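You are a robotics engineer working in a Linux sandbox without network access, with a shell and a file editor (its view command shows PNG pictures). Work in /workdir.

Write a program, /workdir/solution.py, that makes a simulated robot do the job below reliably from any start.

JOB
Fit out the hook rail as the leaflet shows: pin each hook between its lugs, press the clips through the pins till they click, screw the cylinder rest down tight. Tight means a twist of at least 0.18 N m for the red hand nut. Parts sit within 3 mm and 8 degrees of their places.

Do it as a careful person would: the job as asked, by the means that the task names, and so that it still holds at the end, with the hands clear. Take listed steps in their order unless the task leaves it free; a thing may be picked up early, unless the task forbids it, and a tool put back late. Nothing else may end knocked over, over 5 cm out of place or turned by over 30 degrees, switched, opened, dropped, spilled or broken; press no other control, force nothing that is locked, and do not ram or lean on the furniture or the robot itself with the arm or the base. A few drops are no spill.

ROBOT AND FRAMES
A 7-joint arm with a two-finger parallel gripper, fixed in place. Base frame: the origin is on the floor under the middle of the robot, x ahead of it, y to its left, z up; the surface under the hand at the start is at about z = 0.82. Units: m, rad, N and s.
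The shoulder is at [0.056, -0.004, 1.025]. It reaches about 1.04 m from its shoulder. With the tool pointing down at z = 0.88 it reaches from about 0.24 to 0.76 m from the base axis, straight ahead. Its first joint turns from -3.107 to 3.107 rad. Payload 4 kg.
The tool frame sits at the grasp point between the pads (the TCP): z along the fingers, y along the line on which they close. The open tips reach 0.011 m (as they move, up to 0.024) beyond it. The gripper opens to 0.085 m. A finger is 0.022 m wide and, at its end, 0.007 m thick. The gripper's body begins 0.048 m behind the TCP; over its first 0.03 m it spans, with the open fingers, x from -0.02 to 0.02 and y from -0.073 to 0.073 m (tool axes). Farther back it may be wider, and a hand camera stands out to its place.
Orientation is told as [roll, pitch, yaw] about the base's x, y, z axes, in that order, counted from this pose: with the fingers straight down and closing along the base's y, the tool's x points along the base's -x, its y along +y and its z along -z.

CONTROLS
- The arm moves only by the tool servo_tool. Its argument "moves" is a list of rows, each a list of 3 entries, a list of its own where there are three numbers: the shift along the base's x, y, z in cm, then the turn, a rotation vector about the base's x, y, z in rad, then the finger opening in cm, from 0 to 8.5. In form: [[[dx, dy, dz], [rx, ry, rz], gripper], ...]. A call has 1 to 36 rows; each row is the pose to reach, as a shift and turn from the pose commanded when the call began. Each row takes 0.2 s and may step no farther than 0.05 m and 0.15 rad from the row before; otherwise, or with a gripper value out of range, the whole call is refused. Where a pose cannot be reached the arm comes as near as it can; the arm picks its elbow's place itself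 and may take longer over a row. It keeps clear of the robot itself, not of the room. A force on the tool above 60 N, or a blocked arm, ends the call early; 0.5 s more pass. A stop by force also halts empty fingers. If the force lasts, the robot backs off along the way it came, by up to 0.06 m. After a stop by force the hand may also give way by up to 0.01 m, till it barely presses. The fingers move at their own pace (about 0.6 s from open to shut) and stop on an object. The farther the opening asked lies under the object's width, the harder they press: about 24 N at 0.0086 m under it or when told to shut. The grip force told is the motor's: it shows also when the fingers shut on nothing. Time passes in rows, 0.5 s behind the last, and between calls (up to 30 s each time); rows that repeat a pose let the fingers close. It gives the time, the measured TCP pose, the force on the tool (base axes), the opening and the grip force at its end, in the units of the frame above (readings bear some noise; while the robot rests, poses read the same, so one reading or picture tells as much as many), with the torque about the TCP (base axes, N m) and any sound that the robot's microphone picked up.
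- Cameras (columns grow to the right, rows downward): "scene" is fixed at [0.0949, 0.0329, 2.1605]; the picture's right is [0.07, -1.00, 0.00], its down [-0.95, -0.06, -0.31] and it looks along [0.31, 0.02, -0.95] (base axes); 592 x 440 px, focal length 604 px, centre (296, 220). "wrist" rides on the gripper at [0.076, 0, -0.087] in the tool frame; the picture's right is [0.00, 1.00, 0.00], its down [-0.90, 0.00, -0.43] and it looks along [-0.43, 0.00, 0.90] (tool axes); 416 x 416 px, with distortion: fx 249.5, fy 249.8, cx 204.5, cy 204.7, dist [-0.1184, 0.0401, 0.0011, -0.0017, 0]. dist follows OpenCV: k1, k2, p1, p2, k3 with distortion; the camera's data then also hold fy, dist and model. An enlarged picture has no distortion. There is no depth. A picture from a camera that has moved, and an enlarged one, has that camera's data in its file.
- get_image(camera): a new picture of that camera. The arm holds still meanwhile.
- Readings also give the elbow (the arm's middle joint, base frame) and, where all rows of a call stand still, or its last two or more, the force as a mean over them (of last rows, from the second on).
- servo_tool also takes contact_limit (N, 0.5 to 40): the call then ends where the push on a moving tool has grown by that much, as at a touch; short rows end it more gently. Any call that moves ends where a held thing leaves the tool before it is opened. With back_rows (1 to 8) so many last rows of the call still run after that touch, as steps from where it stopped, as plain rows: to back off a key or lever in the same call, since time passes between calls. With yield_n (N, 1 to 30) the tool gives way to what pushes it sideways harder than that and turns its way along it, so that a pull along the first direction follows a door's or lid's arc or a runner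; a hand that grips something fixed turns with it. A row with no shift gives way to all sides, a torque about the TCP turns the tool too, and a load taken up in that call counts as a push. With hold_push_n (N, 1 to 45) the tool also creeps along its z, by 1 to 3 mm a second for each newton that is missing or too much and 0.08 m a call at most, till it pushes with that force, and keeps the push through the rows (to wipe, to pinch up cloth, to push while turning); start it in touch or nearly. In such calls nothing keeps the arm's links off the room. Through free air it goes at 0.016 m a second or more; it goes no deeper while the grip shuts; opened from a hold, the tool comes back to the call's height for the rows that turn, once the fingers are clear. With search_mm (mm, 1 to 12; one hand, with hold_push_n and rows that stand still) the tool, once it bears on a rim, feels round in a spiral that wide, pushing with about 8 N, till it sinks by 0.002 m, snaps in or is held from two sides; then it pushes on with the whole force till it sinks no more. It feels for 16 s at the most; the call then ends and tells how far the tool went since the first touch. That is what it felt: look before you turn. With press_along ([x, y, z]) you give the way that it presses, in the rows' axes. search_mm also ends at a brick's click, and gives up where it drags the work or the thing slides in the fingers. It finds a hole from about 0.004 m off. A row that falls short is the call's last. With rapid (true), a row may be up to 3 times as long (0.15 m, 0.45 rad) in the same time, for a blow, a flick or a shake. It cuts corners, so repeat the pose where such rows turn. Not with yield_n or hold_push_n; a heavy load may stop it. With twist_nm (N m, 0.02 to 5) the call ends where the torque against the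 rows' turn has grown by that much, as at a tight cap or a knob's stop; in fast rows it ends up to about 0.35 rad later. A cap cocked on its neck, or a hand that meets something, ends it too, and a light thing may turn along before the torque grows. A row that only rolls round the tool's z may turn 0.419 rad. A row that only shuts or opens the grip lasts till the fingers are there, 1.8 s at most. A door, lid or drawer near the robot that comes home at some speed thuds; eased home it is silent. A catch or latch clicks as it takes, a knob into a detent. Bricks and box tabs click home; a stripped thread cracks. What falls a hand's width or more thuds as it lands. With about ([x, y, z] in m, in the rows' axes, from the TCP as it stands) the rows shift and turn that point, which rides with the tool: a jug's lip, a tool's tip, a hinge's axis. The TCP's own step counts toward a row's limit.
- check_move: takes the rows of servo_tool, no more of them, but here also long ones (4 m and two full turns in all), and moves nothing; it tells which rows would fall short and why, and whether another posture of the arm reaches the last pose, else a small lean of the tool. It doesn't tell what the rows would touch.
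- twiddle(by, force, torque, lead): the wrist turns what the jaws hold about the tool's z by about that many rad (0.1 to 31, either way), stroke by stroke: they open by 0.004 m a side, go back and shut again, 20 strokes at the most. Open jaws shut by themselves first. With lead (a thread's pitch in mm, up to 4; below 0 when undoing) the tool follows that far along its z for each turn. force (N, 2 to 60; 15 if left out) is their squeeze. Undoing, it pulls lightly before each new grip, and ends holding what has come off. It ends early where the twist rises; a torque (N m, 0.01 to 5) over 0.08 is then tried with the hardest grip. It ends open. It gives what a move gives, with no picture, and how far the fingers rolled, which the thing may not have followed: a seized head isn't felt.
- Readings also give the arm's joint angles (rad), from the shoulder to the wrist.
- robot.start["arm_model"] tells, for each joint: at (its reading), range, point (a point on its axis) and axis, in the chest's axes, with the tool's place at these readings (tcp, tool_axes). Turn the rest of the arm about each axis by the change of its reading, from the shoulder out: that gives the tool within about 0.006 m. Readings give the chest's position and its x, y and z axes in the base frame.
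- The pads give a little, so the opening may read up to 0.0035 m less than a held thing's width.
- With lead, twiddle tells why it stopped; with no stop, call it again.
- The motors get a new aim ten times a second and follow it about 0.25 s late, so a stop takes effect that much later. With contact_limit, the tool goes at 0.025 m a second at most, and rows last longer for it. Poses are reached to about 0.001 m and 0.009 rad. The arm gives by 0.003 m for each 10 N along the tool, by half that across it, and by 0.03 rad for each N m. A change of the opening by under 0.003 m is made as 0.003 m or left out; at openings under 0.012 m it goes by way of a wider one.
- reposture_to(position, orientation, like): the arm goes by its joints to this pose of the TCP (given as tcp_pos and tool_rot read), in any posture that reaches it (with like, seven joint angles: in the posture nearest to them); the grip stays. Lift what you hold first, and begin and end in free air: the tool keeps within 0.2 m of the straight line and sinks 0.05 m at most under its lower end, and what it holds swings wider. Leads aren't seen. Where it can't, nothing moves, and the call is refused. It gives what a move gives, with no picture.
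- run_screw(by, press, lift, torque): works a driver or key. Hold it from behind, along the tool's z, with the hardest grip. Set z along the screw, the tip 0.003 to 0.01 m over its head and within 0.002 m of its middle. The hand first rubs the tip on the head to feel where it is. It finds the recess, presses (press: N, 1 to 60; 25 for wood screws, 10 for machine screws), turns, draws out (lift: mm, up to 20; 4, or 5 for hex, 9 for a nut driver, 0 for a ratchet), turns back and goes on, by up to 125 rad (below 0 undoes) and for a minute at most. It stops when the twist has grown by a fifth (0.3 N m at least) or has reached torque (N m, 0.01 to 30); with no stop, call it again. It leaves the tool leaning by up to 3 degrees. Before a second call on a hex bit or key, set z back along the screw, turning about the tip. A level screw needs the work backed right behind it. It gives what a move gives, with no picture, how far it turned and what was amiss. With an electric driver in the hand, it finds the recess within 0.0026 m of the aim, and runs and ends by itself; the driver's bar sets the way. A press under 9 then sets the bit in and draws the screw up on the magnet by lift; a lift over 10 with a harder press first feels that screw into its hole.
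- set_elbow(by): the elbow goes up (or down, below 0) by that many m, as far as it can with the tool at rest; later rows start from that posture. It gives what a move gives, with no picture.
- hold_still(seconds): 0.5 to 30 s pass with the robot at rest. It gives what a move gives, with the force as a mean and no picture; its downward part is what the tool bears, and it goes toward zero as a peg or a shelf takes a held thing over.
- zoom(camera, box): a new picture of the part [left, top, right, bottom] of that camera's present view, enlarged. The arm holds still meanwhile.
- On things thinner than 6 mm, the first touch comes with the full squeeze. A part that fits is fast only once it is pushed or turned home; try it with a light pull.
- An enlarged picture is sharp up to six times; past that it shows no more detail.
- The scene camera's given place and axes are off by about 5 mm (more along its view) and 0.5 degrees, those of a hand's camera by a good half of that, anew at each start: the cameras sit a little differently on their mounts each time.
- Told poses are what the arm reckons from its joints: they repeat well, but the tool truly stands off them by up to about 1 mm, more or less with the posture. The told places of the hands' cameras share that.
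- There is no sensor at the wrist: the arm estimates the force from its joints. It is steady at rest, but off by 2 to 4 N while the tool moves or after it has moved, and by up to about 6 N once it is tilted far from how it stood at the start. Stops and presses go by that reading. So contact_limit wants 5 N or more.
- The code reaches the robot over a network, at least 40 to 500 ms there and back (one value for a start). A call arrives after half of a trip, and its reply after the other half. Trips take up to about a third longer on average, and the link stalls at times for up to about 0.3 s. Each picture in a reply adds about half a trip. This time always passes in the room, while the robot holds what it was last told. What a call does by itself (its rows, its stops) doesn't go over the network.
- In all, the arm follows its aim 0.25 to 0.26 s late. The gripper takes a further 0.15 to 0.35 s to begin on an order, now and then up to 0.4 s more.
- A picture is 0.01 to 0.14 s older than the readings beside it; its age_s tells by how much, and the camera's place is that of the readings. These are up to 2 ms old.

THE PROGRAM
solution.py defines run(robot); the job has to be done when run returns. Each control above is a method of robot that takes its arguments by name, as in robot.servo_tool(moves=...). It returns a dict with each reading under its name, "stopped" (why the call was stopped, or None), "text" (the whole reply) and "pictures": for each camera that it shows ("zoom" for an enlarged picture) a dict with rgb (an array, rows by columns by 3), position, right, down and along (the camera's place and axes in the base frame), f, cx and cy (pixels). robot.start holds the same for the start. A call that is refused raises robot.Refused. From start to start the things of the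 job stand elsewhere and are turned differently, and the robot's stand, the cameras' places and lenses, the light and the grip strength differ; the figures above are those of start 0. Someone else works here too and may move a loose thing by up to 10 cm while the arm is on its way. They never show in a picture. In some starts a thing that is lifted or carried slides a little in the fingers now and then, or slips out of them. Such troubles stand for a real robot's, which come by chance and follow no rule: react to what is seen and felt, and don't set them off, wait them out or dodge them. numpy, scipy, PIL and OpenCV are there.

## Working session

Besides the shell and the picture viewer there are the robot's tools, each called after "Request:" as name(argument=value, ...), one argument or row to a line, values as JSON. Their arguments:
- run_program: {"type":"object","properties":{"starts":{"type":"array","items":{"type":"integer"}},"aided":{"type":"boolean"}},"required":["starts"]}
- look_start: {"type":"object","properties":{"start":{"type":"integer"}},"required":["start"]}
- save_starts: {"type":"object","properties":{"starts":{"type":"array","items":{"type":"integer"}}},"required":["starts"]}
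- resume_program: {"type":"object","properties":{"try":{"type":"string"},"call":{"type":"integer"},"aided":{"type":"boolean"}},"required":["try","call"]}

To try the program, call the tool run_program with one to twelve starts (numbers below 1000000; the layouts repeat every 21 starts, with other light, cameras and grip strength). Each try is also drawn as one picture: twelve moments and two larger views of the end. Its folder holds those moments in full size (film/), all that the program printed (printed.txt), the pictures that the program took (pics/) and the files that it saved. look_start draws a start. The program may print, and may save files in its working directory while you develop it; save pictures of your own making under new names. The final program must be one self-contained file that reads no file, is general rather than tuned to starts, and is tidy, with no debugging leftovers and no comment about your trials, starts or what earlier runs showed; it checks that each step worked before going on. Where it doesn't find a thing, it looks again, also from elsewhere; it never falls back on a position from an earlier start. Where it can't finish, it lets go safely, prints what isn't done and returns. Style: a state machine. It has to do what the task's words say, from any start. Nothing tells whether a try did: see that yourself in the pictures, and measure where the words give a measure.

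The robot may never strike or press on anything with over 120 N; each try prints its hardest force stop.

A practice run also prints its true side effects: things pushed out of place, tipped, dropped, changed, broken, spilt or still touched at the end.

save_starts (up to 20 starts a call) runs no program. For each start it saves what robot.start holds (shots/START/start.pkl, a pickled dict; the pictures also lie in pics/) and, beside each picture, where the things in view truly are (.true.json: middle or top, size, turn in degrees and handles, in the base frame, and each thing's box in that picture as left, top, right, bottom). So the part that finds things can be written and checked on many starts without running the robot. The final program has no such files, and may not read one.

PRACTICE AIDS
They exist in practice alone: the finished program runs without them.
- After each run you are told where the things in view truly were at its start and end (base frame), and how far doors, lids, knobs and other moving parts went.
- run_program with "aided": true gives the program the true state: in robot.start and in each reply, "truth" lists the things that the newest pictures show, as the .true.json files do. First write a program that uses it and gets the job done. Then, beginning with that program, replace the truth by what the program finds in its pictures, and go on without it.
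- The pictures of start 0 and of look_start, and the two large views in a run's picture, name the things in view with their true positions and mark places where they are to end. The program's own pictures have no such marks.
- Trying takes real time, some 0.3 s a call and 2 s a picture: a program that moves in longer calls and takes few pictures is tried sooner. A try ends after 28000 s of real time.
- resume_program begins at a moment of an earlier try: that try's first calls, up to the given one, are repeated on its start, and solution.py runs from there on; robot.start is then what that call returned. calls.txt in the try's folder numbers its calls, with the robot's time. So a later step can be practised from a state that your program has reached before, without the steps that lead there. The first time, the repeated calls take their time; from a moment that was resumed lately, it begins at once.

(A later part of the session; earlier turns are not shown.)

```bash
cd /workdir && cat dev/f_job.py
```

```text
# ---------------------------------------------------------------- ways to take a part and to set it down

class Grasp:
    """The tool's pose in a part's frame, with the pads on both sides of a point (mm, degrees).

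    Without spin the pads close along y and the camera is toward -x; a lean below zero tips the hand toward
    its camera. side shifts the pads toward the camera, and depth is how far their tips pass the point.
    """

    def __init__(self, point, width, cost, spin=0, roll=0, lean=0, side=0, depth=8):
        R = Rotation.from_euler("ZXY", (spin, roll, lean), degrees=True).as_rotvec()
        self.tool = mm(*point) @ turn(R) @ DOWN @ mm(side, 0, depth - reach_of_tips(width))
        self.point, self.width, self.cost = np.array(point) * MM, width, cost


def corner_grasps(point, width, depths, spins=(0, 180), rolls=(0,)):
    """Slanting grasps with the corners of the pads, by which a part that has fallen over is set up again."""
    return [Grasp(point, width, 3 + (max(depths) - depth) / 2, spin, roll, lean, side, depth)
            for spin, roll, lean, side, depth in product(spins, rolls, (-60, -45, -35, 35, 45, 60), (-7.5, 7.5), depths)]


def hook_grasps(point, depth, edgewise):
    grasps = [Grasp(point, 12, 0.7 * (spin > 0) + abs(lean) / 40, spin, lean=lean, depth=depth)
              for spin, lean in product((-90, 90), (0, -12, 12, -25, 25, -40, 40))]
    return grasps + [g for spot, width in (edgewise, ((0, 0, 0), 26)) for g in corner_grasps(spot, width, (3, 2, 4.5))]


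def pin_grasps():
    grasps, edge = [], np.arccos(HEAD_FLAT / HEAD_RADIUS)
    for roll, way, lean, side, depth in product(range(0, 360, 10), (1, -1), (0, -5, -10, -20, -30, 10, 25), (8, 10, 0, -6), (6, 4.5, 3)):
        across = np.array([0, np.cos(roll * DEG), np.sin(roll * DEG)])
        cut = HEAD_RADIUS * (1 - np.cos(max(edge - np.arccos(abs(across[2])), 0)))
        point = across * np.sign(across[2]) * cut / 2 - X * HEAD_LENGTH / 2
        cost = 0.6 * (way < 0) + abs(side - 8) / 10 + (6 - depth) / 4 + 0.8 * (0.1 < cut < 4)
        grasps.append(Grasp(point, 2 * HEAD_RADIUS - cut, cost, 90 - 90 * way, roll * way, lean * way, side * way, depth))
    return grasps + [Grasp((20, 0, 0), 2 * SHANK_RADIUS, 3 + abs(lean) / 90, spin, roll, lean, 0, 4)
                     for spin, roll, lean in product((0, 180), range(0, 360, 20), (0, -45, 45, -65, 65))]


def clip_grasps():
    """The pads reach well down the straight leg, which keeps the clip upright while it is pressed."""
    return [Grasp((0, 9.45, 37.8), 21.3, 0.7 * (way > 0) + abs(lean - 10) / 25 + (15 - depth) / 2,
                  90 - 90 * way, 0, lean * way, -side * way, depth)
            for way, lean, (depth, side) in product((1, -1), (10, 7, 15, 22, 30), ((15, 8), (13, 8), (11, 7), (8, 3)))]


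def rest_grasps():
    return [Grasp(apply(shift(y=-182.4) @ turn(Z * a * DEG), (0, 148.5, 12)), 3.2, abs(a) / 12 + abs(lean) / 30, a + spin, lean=lean, depth=depth)
            for a, spin, (lean, depth) in product((0, -9.5, 9.5, -17, 17), (0, 180), ((0, 6.5), (-15, 3.5), (15, 3.5), (-30, 2), (30, 2)))]


def nut_grasps():
    grasps = [Grasp((0, 0, 14), 26.5, abs(lean) / 30, spin + (180 if roll else 0), roll, lean, depth=5.5)
              for spin, roll, lean in product(range(0, 360, 60), (0, 180), (0, -15, 15, -30, 30, -45, 45, -60, 60, -90, 90))]
    return grasps


class Goal:
    """A pose for a part, reached along `way` over the last `run` mm; the hand may slant by `slant` at most."""

    def __init__(self, pose, run, way=-Z, cost=0.0, slant=60 * DEG, final=False):
        self.pose, self.run, self.way, self.cost, self.slant, self.final = pose, run * MM, way, cost, slant, final

    def short(self, pose):
        """How far a pose lies before the goal, along the way."""
        return (self.pose[:3, 3] - pose[:3, 3]) @ self.way

    def before(self, distance):
        return shift(*(-distance * self.way)) @ self.pose


class Step:
    """A step of the leaflet: a part, its seat on the rail, and the point of the part that goes in first."""

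    def __init__(self, part, seat, run, grasps, lead=(0, 0, 0), way=-Z):
        self.part, self.seat, self.run, self.way = part, seat, run, way
        self.grasps, self.lead = grasps, np.array(lead) * MM
        self.fast = False


def slant_of(T):
    return angle_between(T[:3, 2], -Z)


# ---------------------------------------------------------------- the job

BACK_OFF = 40
PART_WAY = 17.5
TIGHT = 0.3


class Job(Workplace):
    """The state machine. Each state is a method that returns the next one, or raises Trouble."""

    def __init__(self, robot):
        super().__init__(robot)
        hooks = [hook_grasps((0, -8, 68), 18, ((0, -13, 52), 35.9)), hook_grasps((0, -5, 37), 11, ((0, -26, 57), 4))]
        pins, clips, self.steps = pin_grasps(), clip_grasps(), []
        for k, side in enumerate((-1, 1)):
            pin = mm(side * (LUG_CENTRE + LUG_OUTER + 0.8), 0, PIN_LEVEL - 0.3) @ turn(Z * np.pi * k)
            self.steps += [Step(self.hooks[k], mm(side * LUG_CENTRE, -0.3, PIN_LEVEL), 30, hooks[k], (0, 0, -13)),
                           Step(self.pins[k], pin, PIN_LENGTH + 4, pins, (PIN_LENGTH, 0, 0), X),
                           Step(self.clips[k], pin @ mm(CROSS_HOLE, 0, -12), 22, clips)]
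        self.steps += [Step(self.rest, mm(z=RAIL_TOP), 21, rest_grasps()),
                       Step(self.nut, mm(z=RAIL_TOP + REST_THICKNESS), 18, nut_grasps())]
        self.step = self.grasp = self.goal = self.back = None
        self.gap, self.jams, self.surveyed = 85, 0, False

    @property
    def part(self):
        return self.step.part

    def run(self):
        state, troubles = self.survey, 0
        while state:
            try:
                state = state()
            except Trouble as trouble:
                troubles += 1
                print(f"Trouble: {trouble}.")
                state = self.recover if troubles < 12 else None

    # ------------------------------------------------------------ planning

    def seat(self, step):
        """Where the part of a step belongs; a clip belongs in its pin as that really lies."""
        seat = self.rail.pose @ step.seat
        if step.part in self.clips:
            seat[:2, 3] = apply(self.pins[self.clips.index(step.part)].pose, np.array([CROSS_HOLE, 0, 3]) * MM)[:2]
        return Goal(seat, step.run, seat[:3, :3] @ step.way, final=True)

    def engaged(self):
        """Whether the part is on its way into its seat, so that it can only go on or back."""
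        seat, pose = self.seat(self.step), self.part.pose
        short = seat.short(pose)
        return (self.part in [*self.pins, *self.clips, self.nut] and short < seat.run - 6 * MM
                and np.linalg.norm(apply(pose, self.step.lead) - apply(seat.before(short), self.step.lead)) < 2.5 * MM
                and angle_between(pose[:3, :3] @ self.step.way, seat.way) < 12 * DEG)

    def seated(self, step):
        miss = offset(self.seat(step).pose, step.part.pose)
        turned = angle_between(step.part.pose[:3, 2], Z) if step.part is self.nut else np.linalg.norm(miss[3:])
        return np.linalg.norm(miss[:3]) < 2.2 * MM and turned < 6.5 * DEG

    def goals(self, engaged, seating=True):
        """Where the part may go next, cheapest first: its seat, part way into it, or a free spot on the table."""
        seat, part, goals = self.seat(self.step), self.part, []
        if part is self.nut and seating:
            goals += [Goal(seat.pose @ turn(Z * a * DEG), self.step.run, slant=6 * DEG, final=True) for a in range(0, 360, 15)]
        elif seating:
            goals.append(seat)
        if part in self.pins and seating:
            goals += [Goal(seat.before(PART_WAY * MM) @ turn(X * roll * DEG), self.step.run - PART_WAY, seat.way, 4 + abs(roll) / 10)
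                      for roll in range(-180, 180, 5)]
        if not engaged:
            obstacles = Obstacles(self.around(part))
            spots = [self.rail.pose @ mm(x, y) for x in range(-240, 241, 40) for y in (-110, -150, -190)]
            spots = [T for T in spots if 0.38 < np.linalg.norm(T[:2, 3]) < 0.62]
            spot = max(spots, key=lambda T: obstacles.clearance(NUT, T, 0, 0.12))
            goals += [Goal(spot @ turn(Z * a * DEG) @ shift(*-apply(lie, part.shape.model.centre) * (1, 1, 0)) @ lie, 10, cost=cost)
                      for lie, cost in part.rests for a in range(0, 360, 30)]
        return sorted(goals, key=lambda g: g.cost)

    def effort(self, obstacles, T, width, ends):
        """The cost of working at a tool pose, and the opening with which to come and go; None if it cannot be done.

        The hand comes or goes with open fingers along its own z, and with shut ones to the poses in `ends`.
        """
        back = T @ mm(z=-BACK_OFF)
        strain = max(self.kinematics.strain(P) for P in (T, back, *ends, shift(z=15 * MM) @ ends[-1]))
        room = obstacles.clearance(hand_shape(round(width)), T) if strain < 1 else 0
        if room < 0.8 * MM:
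            return None
        room = min([room] + [obstacles.clearance(hand_shape(round(width)), P) for end in ends for P in between(T, end, 10 * MM)])
        for gap in (width + 12, width + 7):
            free = min(room, *(obstacles.clearance(hand_shape(round(gap)), P) for P in [T, *between(T, back, 10 * MM)]))
            if free > (1.5 if gap > width + 10 else 0.8) * MM:
                return strain + (slant_of(T) / (40 * DEG)) ** 2 + 0.5 * max(2.5 - free / MM, 0) + 0.3 * (gap < width + 10), gap
        return None

    def best_goal(self, goals, hold, width, limit=np.inf):
        """The cheapest goal under a limit for a part that is held so: (cost, goal, opening), or None."""
        obstacles, best, tool = Obstacles(self.around(self.part)), None, inv(hold)
        for goal in goals:
            if goal.cost >= limit:
                break
            if slant_of(goal.pose @ tool) < goal.slant:
                effort = self.effort(obstacles, goal.pose @ tool, width, [goal.before(goal.run) @ tool])
                if effort and goal.cost + effort[0] < limit:
                    limit = goal.cost + effort[0]
                    best = limit, goal, effort[1]
        return best

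    def best_grasp(self):
        """The cheapest grasp with which the part gets on toward its seat, and the opening to come with."""
        part, engaged = self.part, self.engaged()
        goals, obstacles = self.goals(engaged), Obstacles(self.around(part))
        options = []
        for grasp in self.step.grasps:
            T = part.pose @ grasp.tool
            if slant_of(T) < 62 * DEG:
                options.append((grasp.cost + (slant_of(T) / (40 * DEG)) ** 2, grasp, T))
        best, limit = None, np.inf
        for least, grasp, T in sorted(options, key=lambda option: option[0]):
            if least >= limit:
                break
            effort = self.effort(obstacles, T, grasp.width, [shift(z=(0 if engaged else 25 * MM)) @ T])
            onward = effort and self.best_goal(goals, inv(grasp.tool), grasp.width, limit - grasp.cost - effort[0])
            if onward:
                best, limit = (grasp, effort[1]), grasp.cost + effort[0] + onward[0]
        if best is None:
            raise Trouble(f"there is no way to take the {part.name}")
        return best

    def way_out(self):
        """Tool poses that lift the held part, after drawing it from under the rail if need be."""
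        obstacles, low = Obstacles(self.around(self.part.holder)), shift(z=8 * MM) @ self.pose
        least = min(self.room(obstacles, low) - 1 * MM, 3 * MM)
        for distance, a in product((0, 15, 30, 45, 60), np.arange(12) * 30 * DEG):
            aside = mm(distance * np.cos(a), distance * np.sin(a)) @ low
            poses = between(low, aside, 8 * MM) + between(aside, shift(z=0.07) @ aside, 8 * MM)
            if all(self.room(obstacles, T) > least for T in poses) and self.kinematics.strain(aside) < 1:
                return [low, aside, shift(z=18 * MM) @ aside]
        return [shift(z=18 * MM) @ low]

    # ------------------------------------------------------------ small moves and looks

    def creep(self, end, limit, step=1.5):
        """Moves the tool slowly to a pose; tells whether a touch of `limit` N stopped it."""
        stopped = self.follow(between(self.pose, end, step * MM, 0.03), contact_limit=limit)
        if stopped and "contact" not in stopped:
            raise Trouble(f"the arm stopped ({stopped})")
        return bool(stopped)

    def see_hold(self):
        """Measures how the part sits in the fingers, and returns the picture."""
        model, pads = self.part.shape.model, shift(*apply(self.hold, self.grasp.point))
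        view = self.view(apply(self.pose @ self.hold, model.centre), model.radius + 14 * MM)
        others = self.solids(self.pose[:3, 3], self.part)
        fits = [Fit([view], model, view.tool @ self.hold, covariance(sigma, inv(self.hold) @ pads), others, 200)
                for sigma in (spread(0.7, 0.7, 0.7, 2, 2, 1.5), spread(4, 1, 4, 4, 9, 3))]
        fit = fits[fits[1].quality > fits[0].quality + 0.03]
        if fit.quality < SEEN:
            raise Trouble(f"the {self.part.name} was not made out in the fingers")
        self.hold = inv(view.tool) @ fit.pose
        return view

    def let_go(self):
        """Opens the fingers a little and draws the hand back."""
        if self.held:
            self.held.pose, self.held = self.pose @ self.hold, None
        self.back = self.pose @ mm(z=-BACK_OFF)
        self.grip(self.gap)
        self.move(self.back, 8 * MM)
        self.back = None

    # ------------------------------------------------------------ the states

    def survey(self):
        """Finds the rail, sets the camera right against it, and takes a first look at the loose things."""
        scene, base = View(self.robot.start["pictures"]["scene"]), self.kinematics.shoulder
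        middle = self.kinematics.bearing(scene.on_level(scene.size / 2, TABLE))
        self.move(shift(z=max(1.2 - self.pose[2, 3], 0.01)) @ self.pose)
        for bearing in middle + np.array([0, 25, -25, 50, -50]) * DEG:
            spot = np.r_[base[:2] + 0.54 * np.array([np.cos(bearing), np.sin(bearing)]), TABLE]
            self.reposture(looking_at(spot, bearing, 0, 0.5, 0))
            pads = self.see_pads()
            if self.see_rail(self.view(spot, 1)):
                break
        else:
            raise Trouble("the rail was not found")
        self.measure_rail(pads)
        for spot in self.stations()[:3]:
            view = self.look_down_on(spot)
            if view:
                self.review(view)
        self.surveyed = True
        return self.choose

    def choose(self):
        """Takes up the first step of the leaflet that is not done."""
        self.step = next((step for step in self.steps if not step.part.fitted), None)
        self.jams = 0
        return self.find if self.step else self.finish

    def find(self):
        self.locate(self.part)
        return self.judge

    def check(self):
        """Looks at the part where it was let go."""
        return self.judge if self.inspect(self.part) else self.find

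    def judge(self):
        self.part.fitted = self.seated(self.step) and (self.step.fast or self.part not in [*self.clips, self.nut])
        return self.choose if self.part.fitted else self.pick

    def pick(self):
        part, engaged = self.part, self.engaged()
        self.grasp, self.gap = self.best_grasp()
        self.grip(self.gap)
        self.travel(part.pose @ self.grasp.tool @ mm(z=-BACK_OFF))
        view = self.view(part.centre, part.shape.model.radius + 9 * MM)
        if not self.refit(part, [view], spread(0.5, 0.5, 0.4, 0.7, 0.7, 0.7)):
            raise Trouble(f"the {part.name} is no longer where it was")
        T, self.back = part.pose @ self.grasp.tool, self.pose
        self.aim(T @ mm(z=-BACK_OFF + 5), T[:3, 2], np.zeros(3), 0.55)
        if self.creep(T, 8, 3):
            raise Trouble(f"the fingers met something on their way to the {part.name}")
        self.grip(0)
        if not -4 < self.opening - self.grasp.width < 2.5:
            raise Trouble(f"the fingers did not close on the {part.name} as they should")
        self.held, self.hold, self.back = part, inv(self.pose) @ part.pose, None
        if engaged:
            return self.tighten if part is self.nut else self.push_on
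        for T in self.way_out():
            if self.creep(T, 15, 4):
                self.let_go()
                raise Trouble(f"the {part.name} is caught on something")
        return self.carry

    def choose_goal(self, goals):
        """Takes the best of the goals for the part as it is held; tells whether any would do."""
        best = self.best_goal(goals, self.hold, self.grasp.width)
        if best:
            _, self.goal, self.gap = best
        return bool(best)

    def carry(self):
        """Brings the part before its goal, and makes sure there how it is held."""
        self.see_hold()
        for _ in range(4):
            if not self.choose_goal(self.goals(False, self.jams % 3 < 2)):
                raise Trouble(f"there is no way to set the {self.part.name} down as it is held")
            before = shift(z=8 * MM) @ self.goal.before(self.goal.run)
            self.travel(before @ inv(self.hold))
            self.see_hold()
            if np.linalg.norm(offset(before, self.pose @ self.hold) / spread(4, 4, 4, 6, 6, 6)) < 1 and self.choose_goal([self.goal]):
                return self.set_down
        raise Trouble(f"the {self.part.name} keeps shifting in the fingers")

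    def set_down(self):
        goal, tool = self.goal, inv(self.hold)
        self.back = self.pose
        self.move(goal.before(goal.run) @ tool, 4 * MM)
        self.aim(goal.before(goal.run) @ tool, goal.way, apply(self.hold, self.step.lead), 0.3)
        return self.push_in

    def push_on(self):
        """Rolls a pin that is part way in toward the right way up, or lines a clip up again."""
        self.see_hold()
        if not self.choose_goal(self.goals(True)):
            self.let_go()
            return self.check
        now = self.pose @ self.hold
        if self.part in self.pins:
            end = self.goal.before(max(self.goal.short(now), PART_WAY * MM * self.goal.final))
            out = shift(*(self.goal.way * (self.goal.short(now) - self.goal.short(end)))) @ now
            poses = between(now, out, 2 * MM) + between(out, end, 2 * MM, 0.04)
            if self.follow([P @ inv(self.hold) for P in poses], contact_limit=20):
                self.let_go()
                return self.check
        return self.push_in

    def push_in(self):
        """Slides the part along the way into its goal, by feel."""
        goal, tool = self.goal, inv(self.hold)
        beyond, limit = (0, 10) if goal.way[2] > -0.5 and not goal.final else (6, 10) if self.part in self.pins else (3.5, 5)
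        self.creep(shift(*(goal.way * (goal.short(self.pose @ self.hold) + beyond * MM))) @ self.pose, limit)
        short = goal.short(self.pose @ self.hold)
        if self.part is self.nut and goal.final:
            return self.tighten
        if short > 3 * MM and goal.final and self.back is not None:
            self.jams += 1
            self.creep(goal.before(goal.run) @ tool, 25, 3)
            raise Trouble(f"the {self.part.name} stuck {short / MM:.0f} mm before its seat")
        if self.part in self.clips and goal.final:
            return self.press
        self.let_go()
        return self.check

    def press(self):
        """Presses the clip ever harder until it clicks, or slides too far in the fingers."""
        self.heard, level = "", self.pose[2, 3]
        while not self.heard and level - self.pose[2, 3] < 5 * MM and self.force[2] < 25:
            depth = np.clip((11 - self.force[2]) * 0.8, 2, 8)
            if self.follow(between(self.pose, mm(z=-depth) @ self.pose, 2 * MM)):
                break
        self.step.fast = "snap" in self.heard or "click" in self.heard
        self.let_go()
        return self.check

    def tighten(self):
        self.held.pose, self.held, self.back = self.pose @ self.hold, None, None
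        for _ in range(5):
            stopped = self.call("twiddle", by=25, force=20, torque=TIGHT, lead=1.25)
            self.order = self.opening
            if stopped:
                break
        self.nut.pose, self.step.fast = self.pose @ self.hold, bool(stopped)
        self.let_go()
        return self.check

    def recover(self):
        """Gets the hand free after a trouble, and goes on from what it then holds."""
        if self.held and self.opening < max(self.grasp.width - 5, 0.7):
            self.held.pose, self.held = self.pose @ self.hold, None
            self.part.lose()
        if not self.held and self.order < self.gap:
            self.grip(self.gap)
        if self.back is not None:
            back, self.back = self.back, None
            self.move(back, 8 * MM)
        if self.held:
            return self.carry
        return self.find if self.step else self.choose if self.surveyed else self.survey

    def finish(self):
        self.look_down_on(self.rail.pose[:3, 3])
        return None


def run(robot):
    Job(robot).run()
```

```bash
cd /workdir && cat dev/a_core.py dev/b_models.py
```

```text
from functools import lru_cache
from itertools import islice, product

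import cv2
import numpy as np
from scipy.optimize import least_squares
from scipy.spatial.transform import Rotation

MM = 1e-3
DEG = np.pi / 180
X, Y, Z = np.eye(3)


# ---------------------------------------------------------------- poses (4 x 4 matrices)

def shift(x=0.0, y=0.0, z=0.0):
    T = np.eye(4)
    T[:3, 3] = x, y, z
    return T


def turn(vector):
    T = np.eye(4)
    T[:3, :3] = Rotation.from_rotvec(vector).as_matrix()
    return T


def mm(x=0.0, y=0.0, z=0.0):
    return shift(x * MM, y * MM, z * MM)


def placed(x, y, z, yaw):
    return shift(x, y, z) @ turn(Z * yaw)


def inv(T):
    return np.linalg.inv(T)


def apply(T, points):
    return np.asarray(points) @ T[:3, :3].T + T[:3, 3]


def rotvec(T):
    return Rotation.from_matrix(T[:3, :3]).as_rotvec()


def nudge(d):
    """The pose of a small shift d[:3] and turn d[3:]."""
    return shift(*d[:3]) @ turn(d[3:])


def offset(A, B):
    """Shift and turn that lead from pose A to pose B, in the axes of A."""
    D = inv(A) @ B
    return np.r_[D[:3, 3], rotvec(D)]


def heading(T):
    return np.arctan2(T[1, 0], T[0, 0])


def unit(v):
    return v / (np.linalg.norm(v, axis=-1, keepdims=True) + 1e-12)


def spread(x, y, z, roll, pitch, yaw):
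    """Standard deviations of a pose, given in mm and degrees."""
    return np.array([x * MM, y * MM, z * MM, roll * DEG, pitch * DEG, yaw * DEG])


# ---------------------------------------------------------------- solids (built in mm, as lists of faces)

def face(loop, normal=None):
    loop = np.asarray(loop, float)
    if normal is None:
        normal = unit(np.cross(loop - loop[0], np.roll(loop, -1, 0) - loop[0]).sum(0))
    return loop, np.asarray(normal, float)


def arc(cx, cy, r, start=0.0, stop=360.0, n=24):
    t = np.linspace(start, stop, n, endpoint=abs(stop - start) < 360) * DEG
    return [(cx + r * np.cos(a), cy + r * np.sin(a)) for a in t]


def skin(rings, caps=True):
    """Faces between successive closed rings of points; each ring runs counter-clockwise about the way onward."""
    rings = np.asarray(rings, float)
    n = rings.shape[1]
    faces = [face([a[i], a[(i + 1) % n], b[(i + 1) % n], b[i]])
             for a, b in zip(rings, rings[1:]) for i in range(n)]
    return faces + ([face(rings[0][::-1]), face(rings[-1])] if caps else [])


def lift(outline, axis, level):
    """Points of an outline in the plane across an axis (0: y, z; 1: z, x; 2: x, y)."""
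    points = np.c_[np.full(len(outline), float(level)), np.asarray(outline, float)]
    return np.roll(points, axis, axis=1)


def prism(outline, axis, low, high, holes=()):
    faces = []
    for k, loop in enumerate([outline, *holes]):
        loop = np.asarray(loop, float)
        if (cv2.contourArea(loop.astype(np.float32), True) > 0) == (k > 0):
            loop = loop[::-1]
        a, b = lift(loop, axis, low), lift(loop, axis, high)
        faces += skin([a, b], False) + [face(a[::-1], -np.eye(3)[axis]), face(b, np.eye(3)[axis])]
    return faces


def rectangle(x0, x1, y0, y1):
    return [(x0, y0), (x1, y0), (x1, y1), (x0, y1)]


def box(x0, x1, y0, y1, z0, z1):
    return prism(rectangle(x0, x1, y0, y1), 2, z0, z1)


def lathe(profile, axis, centre=(0, 0), n=24):
    return skin([lift(arc(*centre, r, n=n), axis, level) for level, r in profile])


def wire(path, radius, n=10):
    """A round wire along a path in the y, z plane."""
    points = lift(path, 0, 0)
    along = unit(np.diff(points, axis=0))
    along = unit(np.vstack([along[:1], along[:-1] + along[1:], along[-1:]]))
    ring = np.array(arc(0, 0, radius, n=n))
    return skin([p + ring[:, :1] * X + ring[:, 1:] * np.cross(t, X) for p, t in zip(points, along)])


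def moved(faces, x=0.0, y=0.0, z=0.0, mirror=False):
    sign = np.array([-1.0 if mirror else 1.0, 1, 1])
    return [((loop + (x, y, z))[::int(sign[0])] * sign, normal * sign) for loop, normal in faces]


class Model:
    """The edges of a solid, to be matched with pictures, and its triangles, which hide edges."""

    def __init__(self, faces, plain=()):
        edges, triangles = {}, []
        for loop, normal in faces:
            for a, b in zip(loop, np.roll(loop, -1, 0)):
                ka, kb = tuple(np.round(a, 3)), tuple(np.round(b, 3))
                if ka != kb:
                    edges.setdefault((min(ka, kb), max(ka, kb)), [a, b]).append(normal)
        for loop, normal in [*faces, *plain]:
            triangles += [(loop[0], a, b, normal) for a, b in zip(loop[1:], loop[2:])]
        edges = np.array([e[:4] for e in edges.values() if len(e) >= 4]).reshape(-1, 4, 3)
        self.a, self.b, self.n1, self.n2 = edges[:, 0] * MM, edges[:, 1] * MM, edges[:, 2], edges[:, 3]
        self.sharp = (self.n1 * self.n2).sum(1) < np.cos(38 * DEG)
        triangles = np.array(triangles)
        self.corners, self.normals = triangles[:, :3] * MM, triangles[:, 3]
        self.points = np.unique(self.corners.reshape(-1, 3), axis=0)
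        self.centre = (self.points.min(0) + self.points.max(0)) / 2
        self.radius = np.linalg.norm(self.points - self.centre, axis=1).max()

    def edge_points(self, eye, step):
        """Points along the edges that face the eye, their directions, and which of them are on the outline."""
        f1, f2 = ((eye - self.a) * self.n1).sum(1) > 0, ((eye - self.a) * self.n2).sum(1) > 0
        keep = np.flatnonzero((f1 != f2) | (self.sharp & f1))
        way = self.b[keep] - self.a[keep]
        ends = np.cumsum(np.linalg.norm(way, axis=1))
        s = np.arange(step / 2, ends[-1], step)
        i = np.searchsorted(ends, s)
        along = unit(way[i])
        return self.b[keep][i] - along * (ends[i] - s)[:, None], along, (f1 != f2)[keep][i]

    def hides(self, eye, points):
        """Which of the points the solid hides from the eye. Fans of triangles count with their sign."""
        c = self.corners[((eye - self.corners[:, 0]) * self.normals).sum(1) > 0] - eye
        rays = (points - eye).astype(np.float32)
        sides = [np.cross(c[:, k], c[:, (k + 1) % 3]) for k in range(3)]
        volume = (sides[0] * c[:, 2]).sum(1)
        sign = np.sign(volume)
        u, v, w = (rays @ (s * sign[:, None]).T.astype(np.float32) for s in sides)
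        nearer = 1 - 0.25 * MM / np.linalg.norm(rays, axis=1, keepdims=True)
        hit = (u > 0) & (v > 0) & (w > 0) & (np.abs(volume) < (u + v + w) * nearer)
        return hit @ -sign > 0.5


# ---------------------------------------------------------------- pictures

class View:
    """A picture without distortion and the pose of its camera (axes: right, down, along)."""

    def __init__(self, picture, mount=np.eye(4)):
        self.f, self.centre = picture["f"], np.array([picture["cx"], picture["cy"]]) - PIXEL_ORIGIN
        self.rgb = np.ascontiguousarray(picture["rgb"])
        told = shift(*picture["position"])
        axes = np.array([picture["right"], picture["down"], picture["along"]]).T
        told[:3, :3] = Rotation.from_matrix(axes).as_matrix()
        self.told, self.pose = told, told @ mount
        self.size = np.array(self.rgb.shape[1::-1])
        self.tone = np.log(cv2.GaussianBlur(self.rgb.astype(np.float32), (0, 0), 0.9) + 25)
        self.occluders = []

    @property
    def eye(self):
        return self.pose[:3, 3]

    def project(self, points):
        q = (np.asarray(points) - self.eye) @ self.pose[:3, :3]
        return q[..., :2] / np.maximum(q[..., 2:], 1e-3) * self.f + self.centre

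    def ray(self, pixels):
        q = (np.asarray(pixels, float) - self.centre) / self.f
        return unit(np.concatenate([q, np.ones_like(q[..., :1])], -1) @ self.pose[:3, :3].T)

    def on_level(self, pixels, z):
        d = self.ray(pixels)
        return self.eye + d * (z - self.eye[2]) / d[..., 2:]

    def inside(self, pixels, margin=3):
        return ((pixels > margin) & (pixels < self.size - 1 - margin)).all(-1)

    def pixel(self, point):
        """The width of a pixel at a point."""
        return max((point - self.eye) @ self.pose[:3, 2], 0.02) / self.f


PIXEL_ORIGIN = 0.5


def sample(image, pixels):
    grid = pixels.reshape(len(pixels), -1, 2).astype(np.float32)
    values = cv2.remap(image, grid, None, cv2.INTER_LINEAR, borderMode=cv2.BORDER_REPLICATE)
    return values.reshape(pixels.shape[:-1] + image.shape[2:])


class Outline:
    """The visible edge points of a model in a view, and how they move across their edges with its pose."""

    def __init__(self, view, model, T, others=(), gap=4.0):
        self.view = view
        eye = apply(inv(T), view.eye)
        nearest = apply(T, model.centre)
        self.scale = view.pixel(nearest)
        local, along, rim = model.edge_points(eye, gap * self.scale)
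        points = apply(T, local)
        pixels = view.project(points)
        tangent = view.project(points + along @ T[:3, :3].T * 0.1 * MM) - pixels
        keep = np.flatnonzero(view.inside(pixels) & (np.linalg.norm(tangent, axis=1) * self.scale > 0.025 * MM))
        for solid, S in [(model, T), *others, *view.occluders]:
            if len(keep):
                keep = keep[~solid.hides(apply(inv(S), view.eye), apply(inv(S), points[keep]))]
        self.local, self.points, self.pixels, self.rim = local[keep], points[keep], pixels[keep], rim[keep]
        self.tangent = unit(tangent[keep])
        self.normal = self.tangent[:, ::-1] * (1, -1)
        q = (self.points - view.eye) @ view.pose[:3, :3]
        inward = np.c_[self.normal, -(self.normal * q[:, :2]).sum(1) / q[:, 2]] * view.f / q[:, 2:]
        self.gradient = inward @ view.pose[:3, :3].T
        own = self.gradient @ T[:3, :3]
        self.jacobian = np.c_[own, np.cross(self.local, own)]

    def __len__(self):
        return len(self.points)

    def response(self, reach):
        """How much of an edge the picture has at each whole pixel across each point, from -reach to reach."""
        across = np.arange(-reach - 1, reach + 2)[None, :, None] * self.normal[:, None]
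        line = sum(sample(self.view.tone, self.pixels[:, None] + across + k * self.tangent[:, None])
                   for k in (-3, -1.5, 0, 1.5, 3)) / 5
        slope = line[:, 2:] - line[:, :-2]
        grey = slope.mean(2, keepdims=True)
        return np.sqrt(grey[..., 0] ** 2 + 4 * ((slope - grey) ** 2).mean(2))

    def peaks(self, reach):
        """Strength (0 to 1) and exact place of the edges found across each point."""
        r = self.response(reach + 1)
        left, mid, right = r[:, :-2], r[:, 1:-1], r[:, 2:]
        top = (mid > left) & (mid >= right)
        place = np.arange(-reach, reach + 1) + np.where(top, (right - left) / (4 * mid - 2 * left - 2 * right + 1e-9), 0)
        return top * mid ** 2 / (mid ** 2 + 0.045 ** 2), place


def covariance(sigma, frame=np.eye(4)):
    """The covariance of a pose whose errors are independent about a frame that rides with it."""
    A = np.kron(np.eye(2), frame[:3, :3])
    A[:3, 3:] = np.cross(frame[:3, 3], frame[:3, :3].T).T
    return (A * sigma ** 2) @ A.T


class Fit:
    """The pose near a guess at which a model's edges best match the pictures.

    quality is the share of its visible edges that the pictures bear out, and count their number.
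    """

    def __init__(self, views, model, guess, prior, others=(), starts=100, rounds=3):
        prior = covariance(prior) if prior.ndim == 1 else prior
        self.pose, self.covariance, self.quality, self.count = guess, prior, 0.0, 0
        self.information = np.linalg.inv(prior)
        random = np.random.default_rng(0)
        for k in range(rounds):
            outlines = [Outline(v, model, self.pose, others) for v in views]
            outlines = [o for o in outlines if len(o) > 3]
            if not outlines:
                self.quality, self.count = 0.0, 0
                return
            root = np.linalg.cholesky(prior) / 3.5 ** k
            steps = random.normal(size=(max(starts >> 2 * k, 1), 6)) @ root.T
            steps[0] = 0
            self.pose = self.pose @ nudge(self.descend(outlines, root, steps, offset(self.pose, guess)))

    def descend(self, outlines, root, steps, mean):
        """Runs many trial steps downhill on the edges found, and returns the best."""
        J = np.vstack([o.jacobian for o in outlines])
        width = np.linalg.norm(J @ root, axis=1)
        reach = int(min(2.5 * np.percentile(width, 90), 110)) + 5
        strength, place = (np.vstack(a) for a in zip(*(o.peaks(reach) for o in outlines)))
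        best = np.argsort(-strength, axis=1)[:, :3 + reach // 8]
        strength, place = (np.take_along_axis(a, best, 1).astype(np.float32) for a in (strength, place))
        pairs = (J[:, :, None] * J[:, None]).reshape(-1, 36)
        for share in (0.45, 0.35, 0.25, 0.17, 0.1, 0.05, 0.02, 0, 0):
            blur = np.maximum(width * share, 1.1).astype(np.float32)
            miss = place - (steps @ J.T).astype(np.float32)[..., None]
            weight = strength * np.exp(-0.5 * (miss / blur[:, None]) ** 2)
            match = weight.max(2)
            miss = (weight ** 2 * miss).sum(2) / ((weight ** 2).sum(2) + 1e-12)
            weight = match / (4 * blur ** 2)
            H = (weight @ pairs).reshape(-1, 6, 6) + self.information
            pull = (weight * miss) @ J + (mean - steps) @ self.information
            steps = steps + np.linalg.solve(H, pull[..., None])[..., 0]
        k = np.argmax(match.sum(1) / 4 - 0.5 * ((steps - mean) @ self.information * (steps - mean)).sum(1))
        self.quality, self.count, self.covariance = float(match[k].mean()), len(J), np.linalg.inv(H[k])
        return steps[k]


# ---------------------------------------------------------------- the kit and the hand (mm)
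# Rail: origin on the table under the stud, x to the right, y to the back. Hooks: origin in the eye, x along
# its hole, open toward -y. Pin: origin under the head, x toward the tip, the flat toward -z. Clip: origin at
# the straight leg's end, the wavy leg toward +y. Rest and nut: origin at the foot of the hole.

TABLE = 0.82
RAIL_TOP, PIN_LEVEL, STUD_TOP = 66.0, 79.0, 82.9
LUG_CENTRE, LUG_GAP, LUG_OUTER = 104.9, 6.95, 11.05
PIN_LENGTH, HEAD_LENGTH, HEAD_RADIUS, HEAD_FLAT, SHANK_RADIUS, CROSS_HOLE = 42.75, 9.8, 11.0, 6.95, 5.0, 30.75
REST_THICKNESS, NUT_HEIGHT = 3.9, 20.0


class Shape:
    """A model to find in pictures, and boxes (x0, x1, y0, y1, z0, z1, optionally a pose) to keep clear of."""

    def __init__(self, faces, boxes, plain=()):
        self.model = Model(faces, plain)
        limits = np.array([b[:6] for b in boxes], float).reshape(-1, 3, 2) * MM
        self.halves = np.abs(limits[..., 1] - limits[..., 0]) / 2
        self.boxes = np.array([(b[6] if len(b) > 6 else np.eye(4)) @ shift(*c) for b, c in zip(boxes, limits.mean(2))])


def both_sides(boxes):
    return [*boxes, *((-b[1], -b[0], *b[2:]) for b in boxes)]


def rail_shape():
    top, c, gap, outer = RAIL_TOP, LUG_CENTRE, LUG_GAP, LUG_OUTER
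    plate = [(-14.45, top), (16.55, top), (16.55, 91), (-6.1, 91), (-11.45, 88.6), (-14.45, 83.1)]
    hole = [arc(0, PIN_LEVEL, 5.55)]
    blocks = [(c - gap, c + gap, 13.55, 16.55, top, 90.99), (15.85, 19.55, -13.75, 13.75, top, 69.05),
              (135.9, 167.6, -49.7, 49.7, 0, 11.5), (135.8, 165.2, 16.2, 28.75, 11.5, 57.5),
              (135.8, 165.2, -28.75, -16.2, 11.5, 57.5)]
    half = prism(plate, 0, c - outer, c - gap, hole) + prism(plate, 0, c + gap, c + outer, hole)
    half += prism([(top, c + outer), (71.45, c + outer), (71.45, 124), (top, 131)], 1, -11, 11)
    half += [f for b in blocks for f in box(*b)]
    shelf = (-19.9, 19.9, -35.7, -16.35, 62.9, 65.65)
    tube = (arc(13.75, 63.05, 2.95, 0, 90, 4) + arc(-13.75, 63.05, 2.95, 90, 180, 4)
            + arc(-13.75, 37.05, 2.95, 180, 270, 4) + arc(13.75, 37.05, 2.95, 270, 360, 4))
    faces = (half + moved(half, mirror=True) + prism(tube, 0, -168.9, 168.9) + box(*shelf)
             + lathe([(top, 4.03), (STUD_TOP - 1.4, 4.03), (STUD_TOP, 2.9)], 2))
    blocks += [(c - outer, c - gap, -14.5, 16.6, top, 91), (c + gap, c + outer, -14.5, 16.6, top, 91),
               (c + outer, 124, -11, 11, top, 71.5), (124, 128, -11, 11, top, 70),
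               (136, 167, -17, 17, 0, 35), (147, 156, -44, 44, 11, 15)]
    return Shape(faces, both_sides(blocks) + [shelf, (-170, 170, -16.7, 16.7, 34, top), (-4, 4, -4, 4, top, STUD_TOP)])


def hook_shape(stem, strap, boxes):
    eye = [(stem + 4, 13), (9, 13), (13, 9), (13, -13), (-13, -13), (-13, 9), (-9, 13), (stem, 13)]
    return Shape(prism(eye + strap, 0, -6, 6, [arc(0, 0, 5.5)]), [(-6, 6, *b) for b in [(-13, 13, -13, 13), *boxes]])


def pin_shape():
    cut = np.degrees(np.arcsin(HEAD_FLAT / HEAD_RADIUS))
    faces = prism(arc(0, 0, HEAD_RADIUS, -cut, 180 + cut, 22), 0, -HEAD_LENGTH, 0)
    faces += lathe([(0, SHANK_RADIUS), (39, SHANK_RADIUS), (PIN_LENGTH, 3.1)], 0)
    ring = np.array(arc(CROSS_HOLE, 0, 2.25, n=12))
    mouth = np.c_[ring, np.sqrt(SHANK_RADIUS ** 2 - ring[:, 1] ** 2) + 0.05]
    faces += skin([mouth - (0, 0, 0.02), mouth]) + skin([mouth * (1, 1, -1), (mouth - (0, 0, 0.02)) * (1, 1, -1)])
    return Shape(faces, [(-HEAD_LENGTH, 0, -10.5, 10.5, -HEAD_FLAT, 10), (0, PIN_LENGTH, -4.5, 4.5, -4.5, 4.5)])


CLIP_PATH = [(0, 0.4), (0, 37.8), *arc(9.45, 37.8, 9.45, 165, -45, 11), (10.6, 26.3), (3.4, 20.2), (6.0, 14.6), (6.4, 10.9),
             (4.8, 6.8), (7.8, 0.4)]


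def rest_shape():
    plate = [(-15, -32.4), (15, -32.4), (15, 11), (11, 15), (-11, 15), (-15, 11)]
    band = arc(0, -182.4, 150, 66.3, 113.7, 17) + arc(0, -182.4, 147, 113.7, 66.3, 17)
    pieces = [(-12.6, 12.6, 146.6, 150, 0, 16, mm(y=-182.4) @ turn(Z * a * DEG)) for a in (-19, -9.5, 0, 9.5, 19)]
    return Shape(prism(plate, 2, 0, REST_THICKNESS, [arc(0, 0, 4.2)]) + prism(band, 2, 0, 15.9),
                 [(-15, 15, -32.4, 15, 0, REST_THICKNESS), *pieces])


def nut_shape():
    t = np.arange(48) * np.pi / 24
    lobes = 14.15 + np.cos(6 * t)
    rings = [np.c_[(lobes - d) * np.cos(t), (lobes - d) * np.sin(t), np.full(48, z)]
             for d, z in [(1.7, 8.2), (0.5, 8.7), (0, 9.9), (0, 18.3), (0.5, 19.5), (1.7, NUT_HEIGHT)]]
    faces = skin(rings) + lathe([(0, 8.3), (8.2, 8.3)], 2)
    faces += prism(arc(0, 0, 5.4), 2, NUT_HEIGHT, NUT_HEIGHT + 0.05, [arc(0, 0, 4.25)])
    return Shape(faces, [(-8, 8, -8, 8, 0, 8), *((-8, 8, -13.3, 13.3, 8, NUT_HEIGHT, turn(Z * a * DEG)) for a in (0, 60, 120))])


POCKETS = (33.0, -33.0)
CRADLES, SLOTS = (-55.0, 0.0), (-25.0, 31.0)


def hook_block_shape():
    base = (-64.85, 64.85, -31.9, 31.9, 0, 7)
    faces, boxes = box(*base), [base]
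    for x in POCKETS:
        faces += moved(prism(rectangle(-14.8, 14.8, -20, 20), 2, 7, 17.1, [rectangle(-7.3, 7.3, -14.3, 14.3)]), x)
        boxes += [(x - 14.8, x + 14.8, -20, 20, 7, 17.1)]
    return Shape(faces, boxes)


def pin_block_shape():
    base = (-84.9, 84.9, -54.9, 54.9, 0, 7.3)
    faces, boxes = box(*base), [base]
    fork = [(7.3, -11.9), (23.7, -11.9), (23.7, -5.7), (17.7, -5.7), (17.7, 5.7), (23.7, 5.7), (23.7, 11.9), (7.3, 11.9)]
    for x in CRADLES:
        boxes += [(x - 11.7, x + 11.7, -30.2, -21.2, 7.3, 16)]
        faces += box(*boxes[-1])
        for y in (-12.2, 13.8):
            faces += moved(prism(fork, 1, y - 2.9, y + 2.9), x)
            boxes += [(x - 11.9, x + 11.9, y - 2.9, y + 2.9, 7.3, 23.7)]
    for y in SLOTS:
        faces += moved(prism(rectangle(-10, 10, -12, 12), 2, 7.3, 24.6, [rectangle(-1.9, 1.9, -5.7, 5.7)]), 55, y)
        boxes += [(45, 65, y - 12, y + 12, 7.3, 24.6)]
    return Shape(faces, boxes)


RAIL = rail_shape()
SHEET = turn(X * 60 * DEG)
LEAFLET = Shape([(apply(SHEET, loop) + (0, 0, 5), apply(SHEET, normal)) for loop, normal in box(-210, 210, 0, 297, -3, 0)],
                [(-215, 215, -2, 305, -60, 8, SHEET), (-215, 215, 20, 200, 0, 20)])
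CYLINDER_HOOK = hook_shape(1, arc(-12.95, 59.9, 13.95, 0, 180, 9) + [(-26.9, 44), (-30.9, 44)]
                           + arc(-12.95, 59.9, 17.95, 180, 0, 9), [(1, 5, 13, 60), (-31, -27, 44, 60), (-31, 5, 60, 78)])
HOSE_HOOK = hook_shape(2, arc(-4, 29.85, 6, 0, 90, 4) + arc(-18, 45.9, 10.05, 270, 180, 4) + [(-28.05, 61.85), (-24, 61.85)]
                       + arc(-18, 45.9, 6, 180, 270, 4) + arc(-4, 29.85, 10, 90, 0, 4),
                       [(2, 6, 13, 36), (-26, 4, 35, 41), (-28, -24, 40, 62)])
PIN = pin_shape()
CLIP = Shape(wire(CLIP_PATH, 1.19), [(-1.2, 1.2, -1.2, 9, -0.5, 26), (-1.2, 1.2, -1.2, 19.9, 26, 48.5)])
REST, NUT = rest_shape(), nut_shape()
HOOK_BLOCK, PIN_BLOCK = hook_block_shape(), pin_block_shape()

CAMERA = mm(76.2, 0, -86.0) @ turn(Z * 90 * DEG) @ turn(X * -25.5 * DEG)


def reach_of_tips(opening):
    """How far the finger tips reach beyond the TCP at an opening (both in mm)."""
    return np.sqrt(57.15 ** 2 - (opening / 2 - 4.9) ** 2) - 32.2


OPEN_PADS = Model([f for a, b, tip in [(42.63, 44.1, 8.1), (44.1, 49.25, 8.11)] for y in ((a, b), (-b, -a))
                   for f in box(-10.9, 10.9, *y, -25.6, tip)])


@lru_cache(maxsize=None)
def hand_shape(opening):
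    """The hand in the tool frame at an opening in mm. The pads look 3.5 mm shorter than they reach."""
    w, tip = opening / 2, reach_of_tips(opening)

    def fingers(end):
        one = [(-11, 11, w, w + 6.6, tip - 37.5, end), (-8, 8, w + 6.6, w + 13.7, tip - 40.5, tip - 6.5),
               (-19.5, 19.5, min(w, 6 + w / 2), w + 15, -80, tip - 39.5), (-14, 14, w + 6, w + 35, tip - 63.5, tip - 38.5),
               (-14, 14, 20, 73, -95, tip - 61.5)]
        return one + [(*b[:2], -b[3], -b[2], *b[4:]) for b in one] + [(-20, 20, -40, 40, -78, -48)]

    behind = [(-38, 38, -42, 42, -135, -76), (38, 104, -16, 16, -125, -74), (-59, -38, -20, 20, -135, -78),
              (-42, 88, -48, 48, -200, -126), (-50, 50, -50, 50, -330, -200)]
    return Shape([f for b in fingers(tip - 3.5) for f in box(*b)], fingers(tip) + behind)
```

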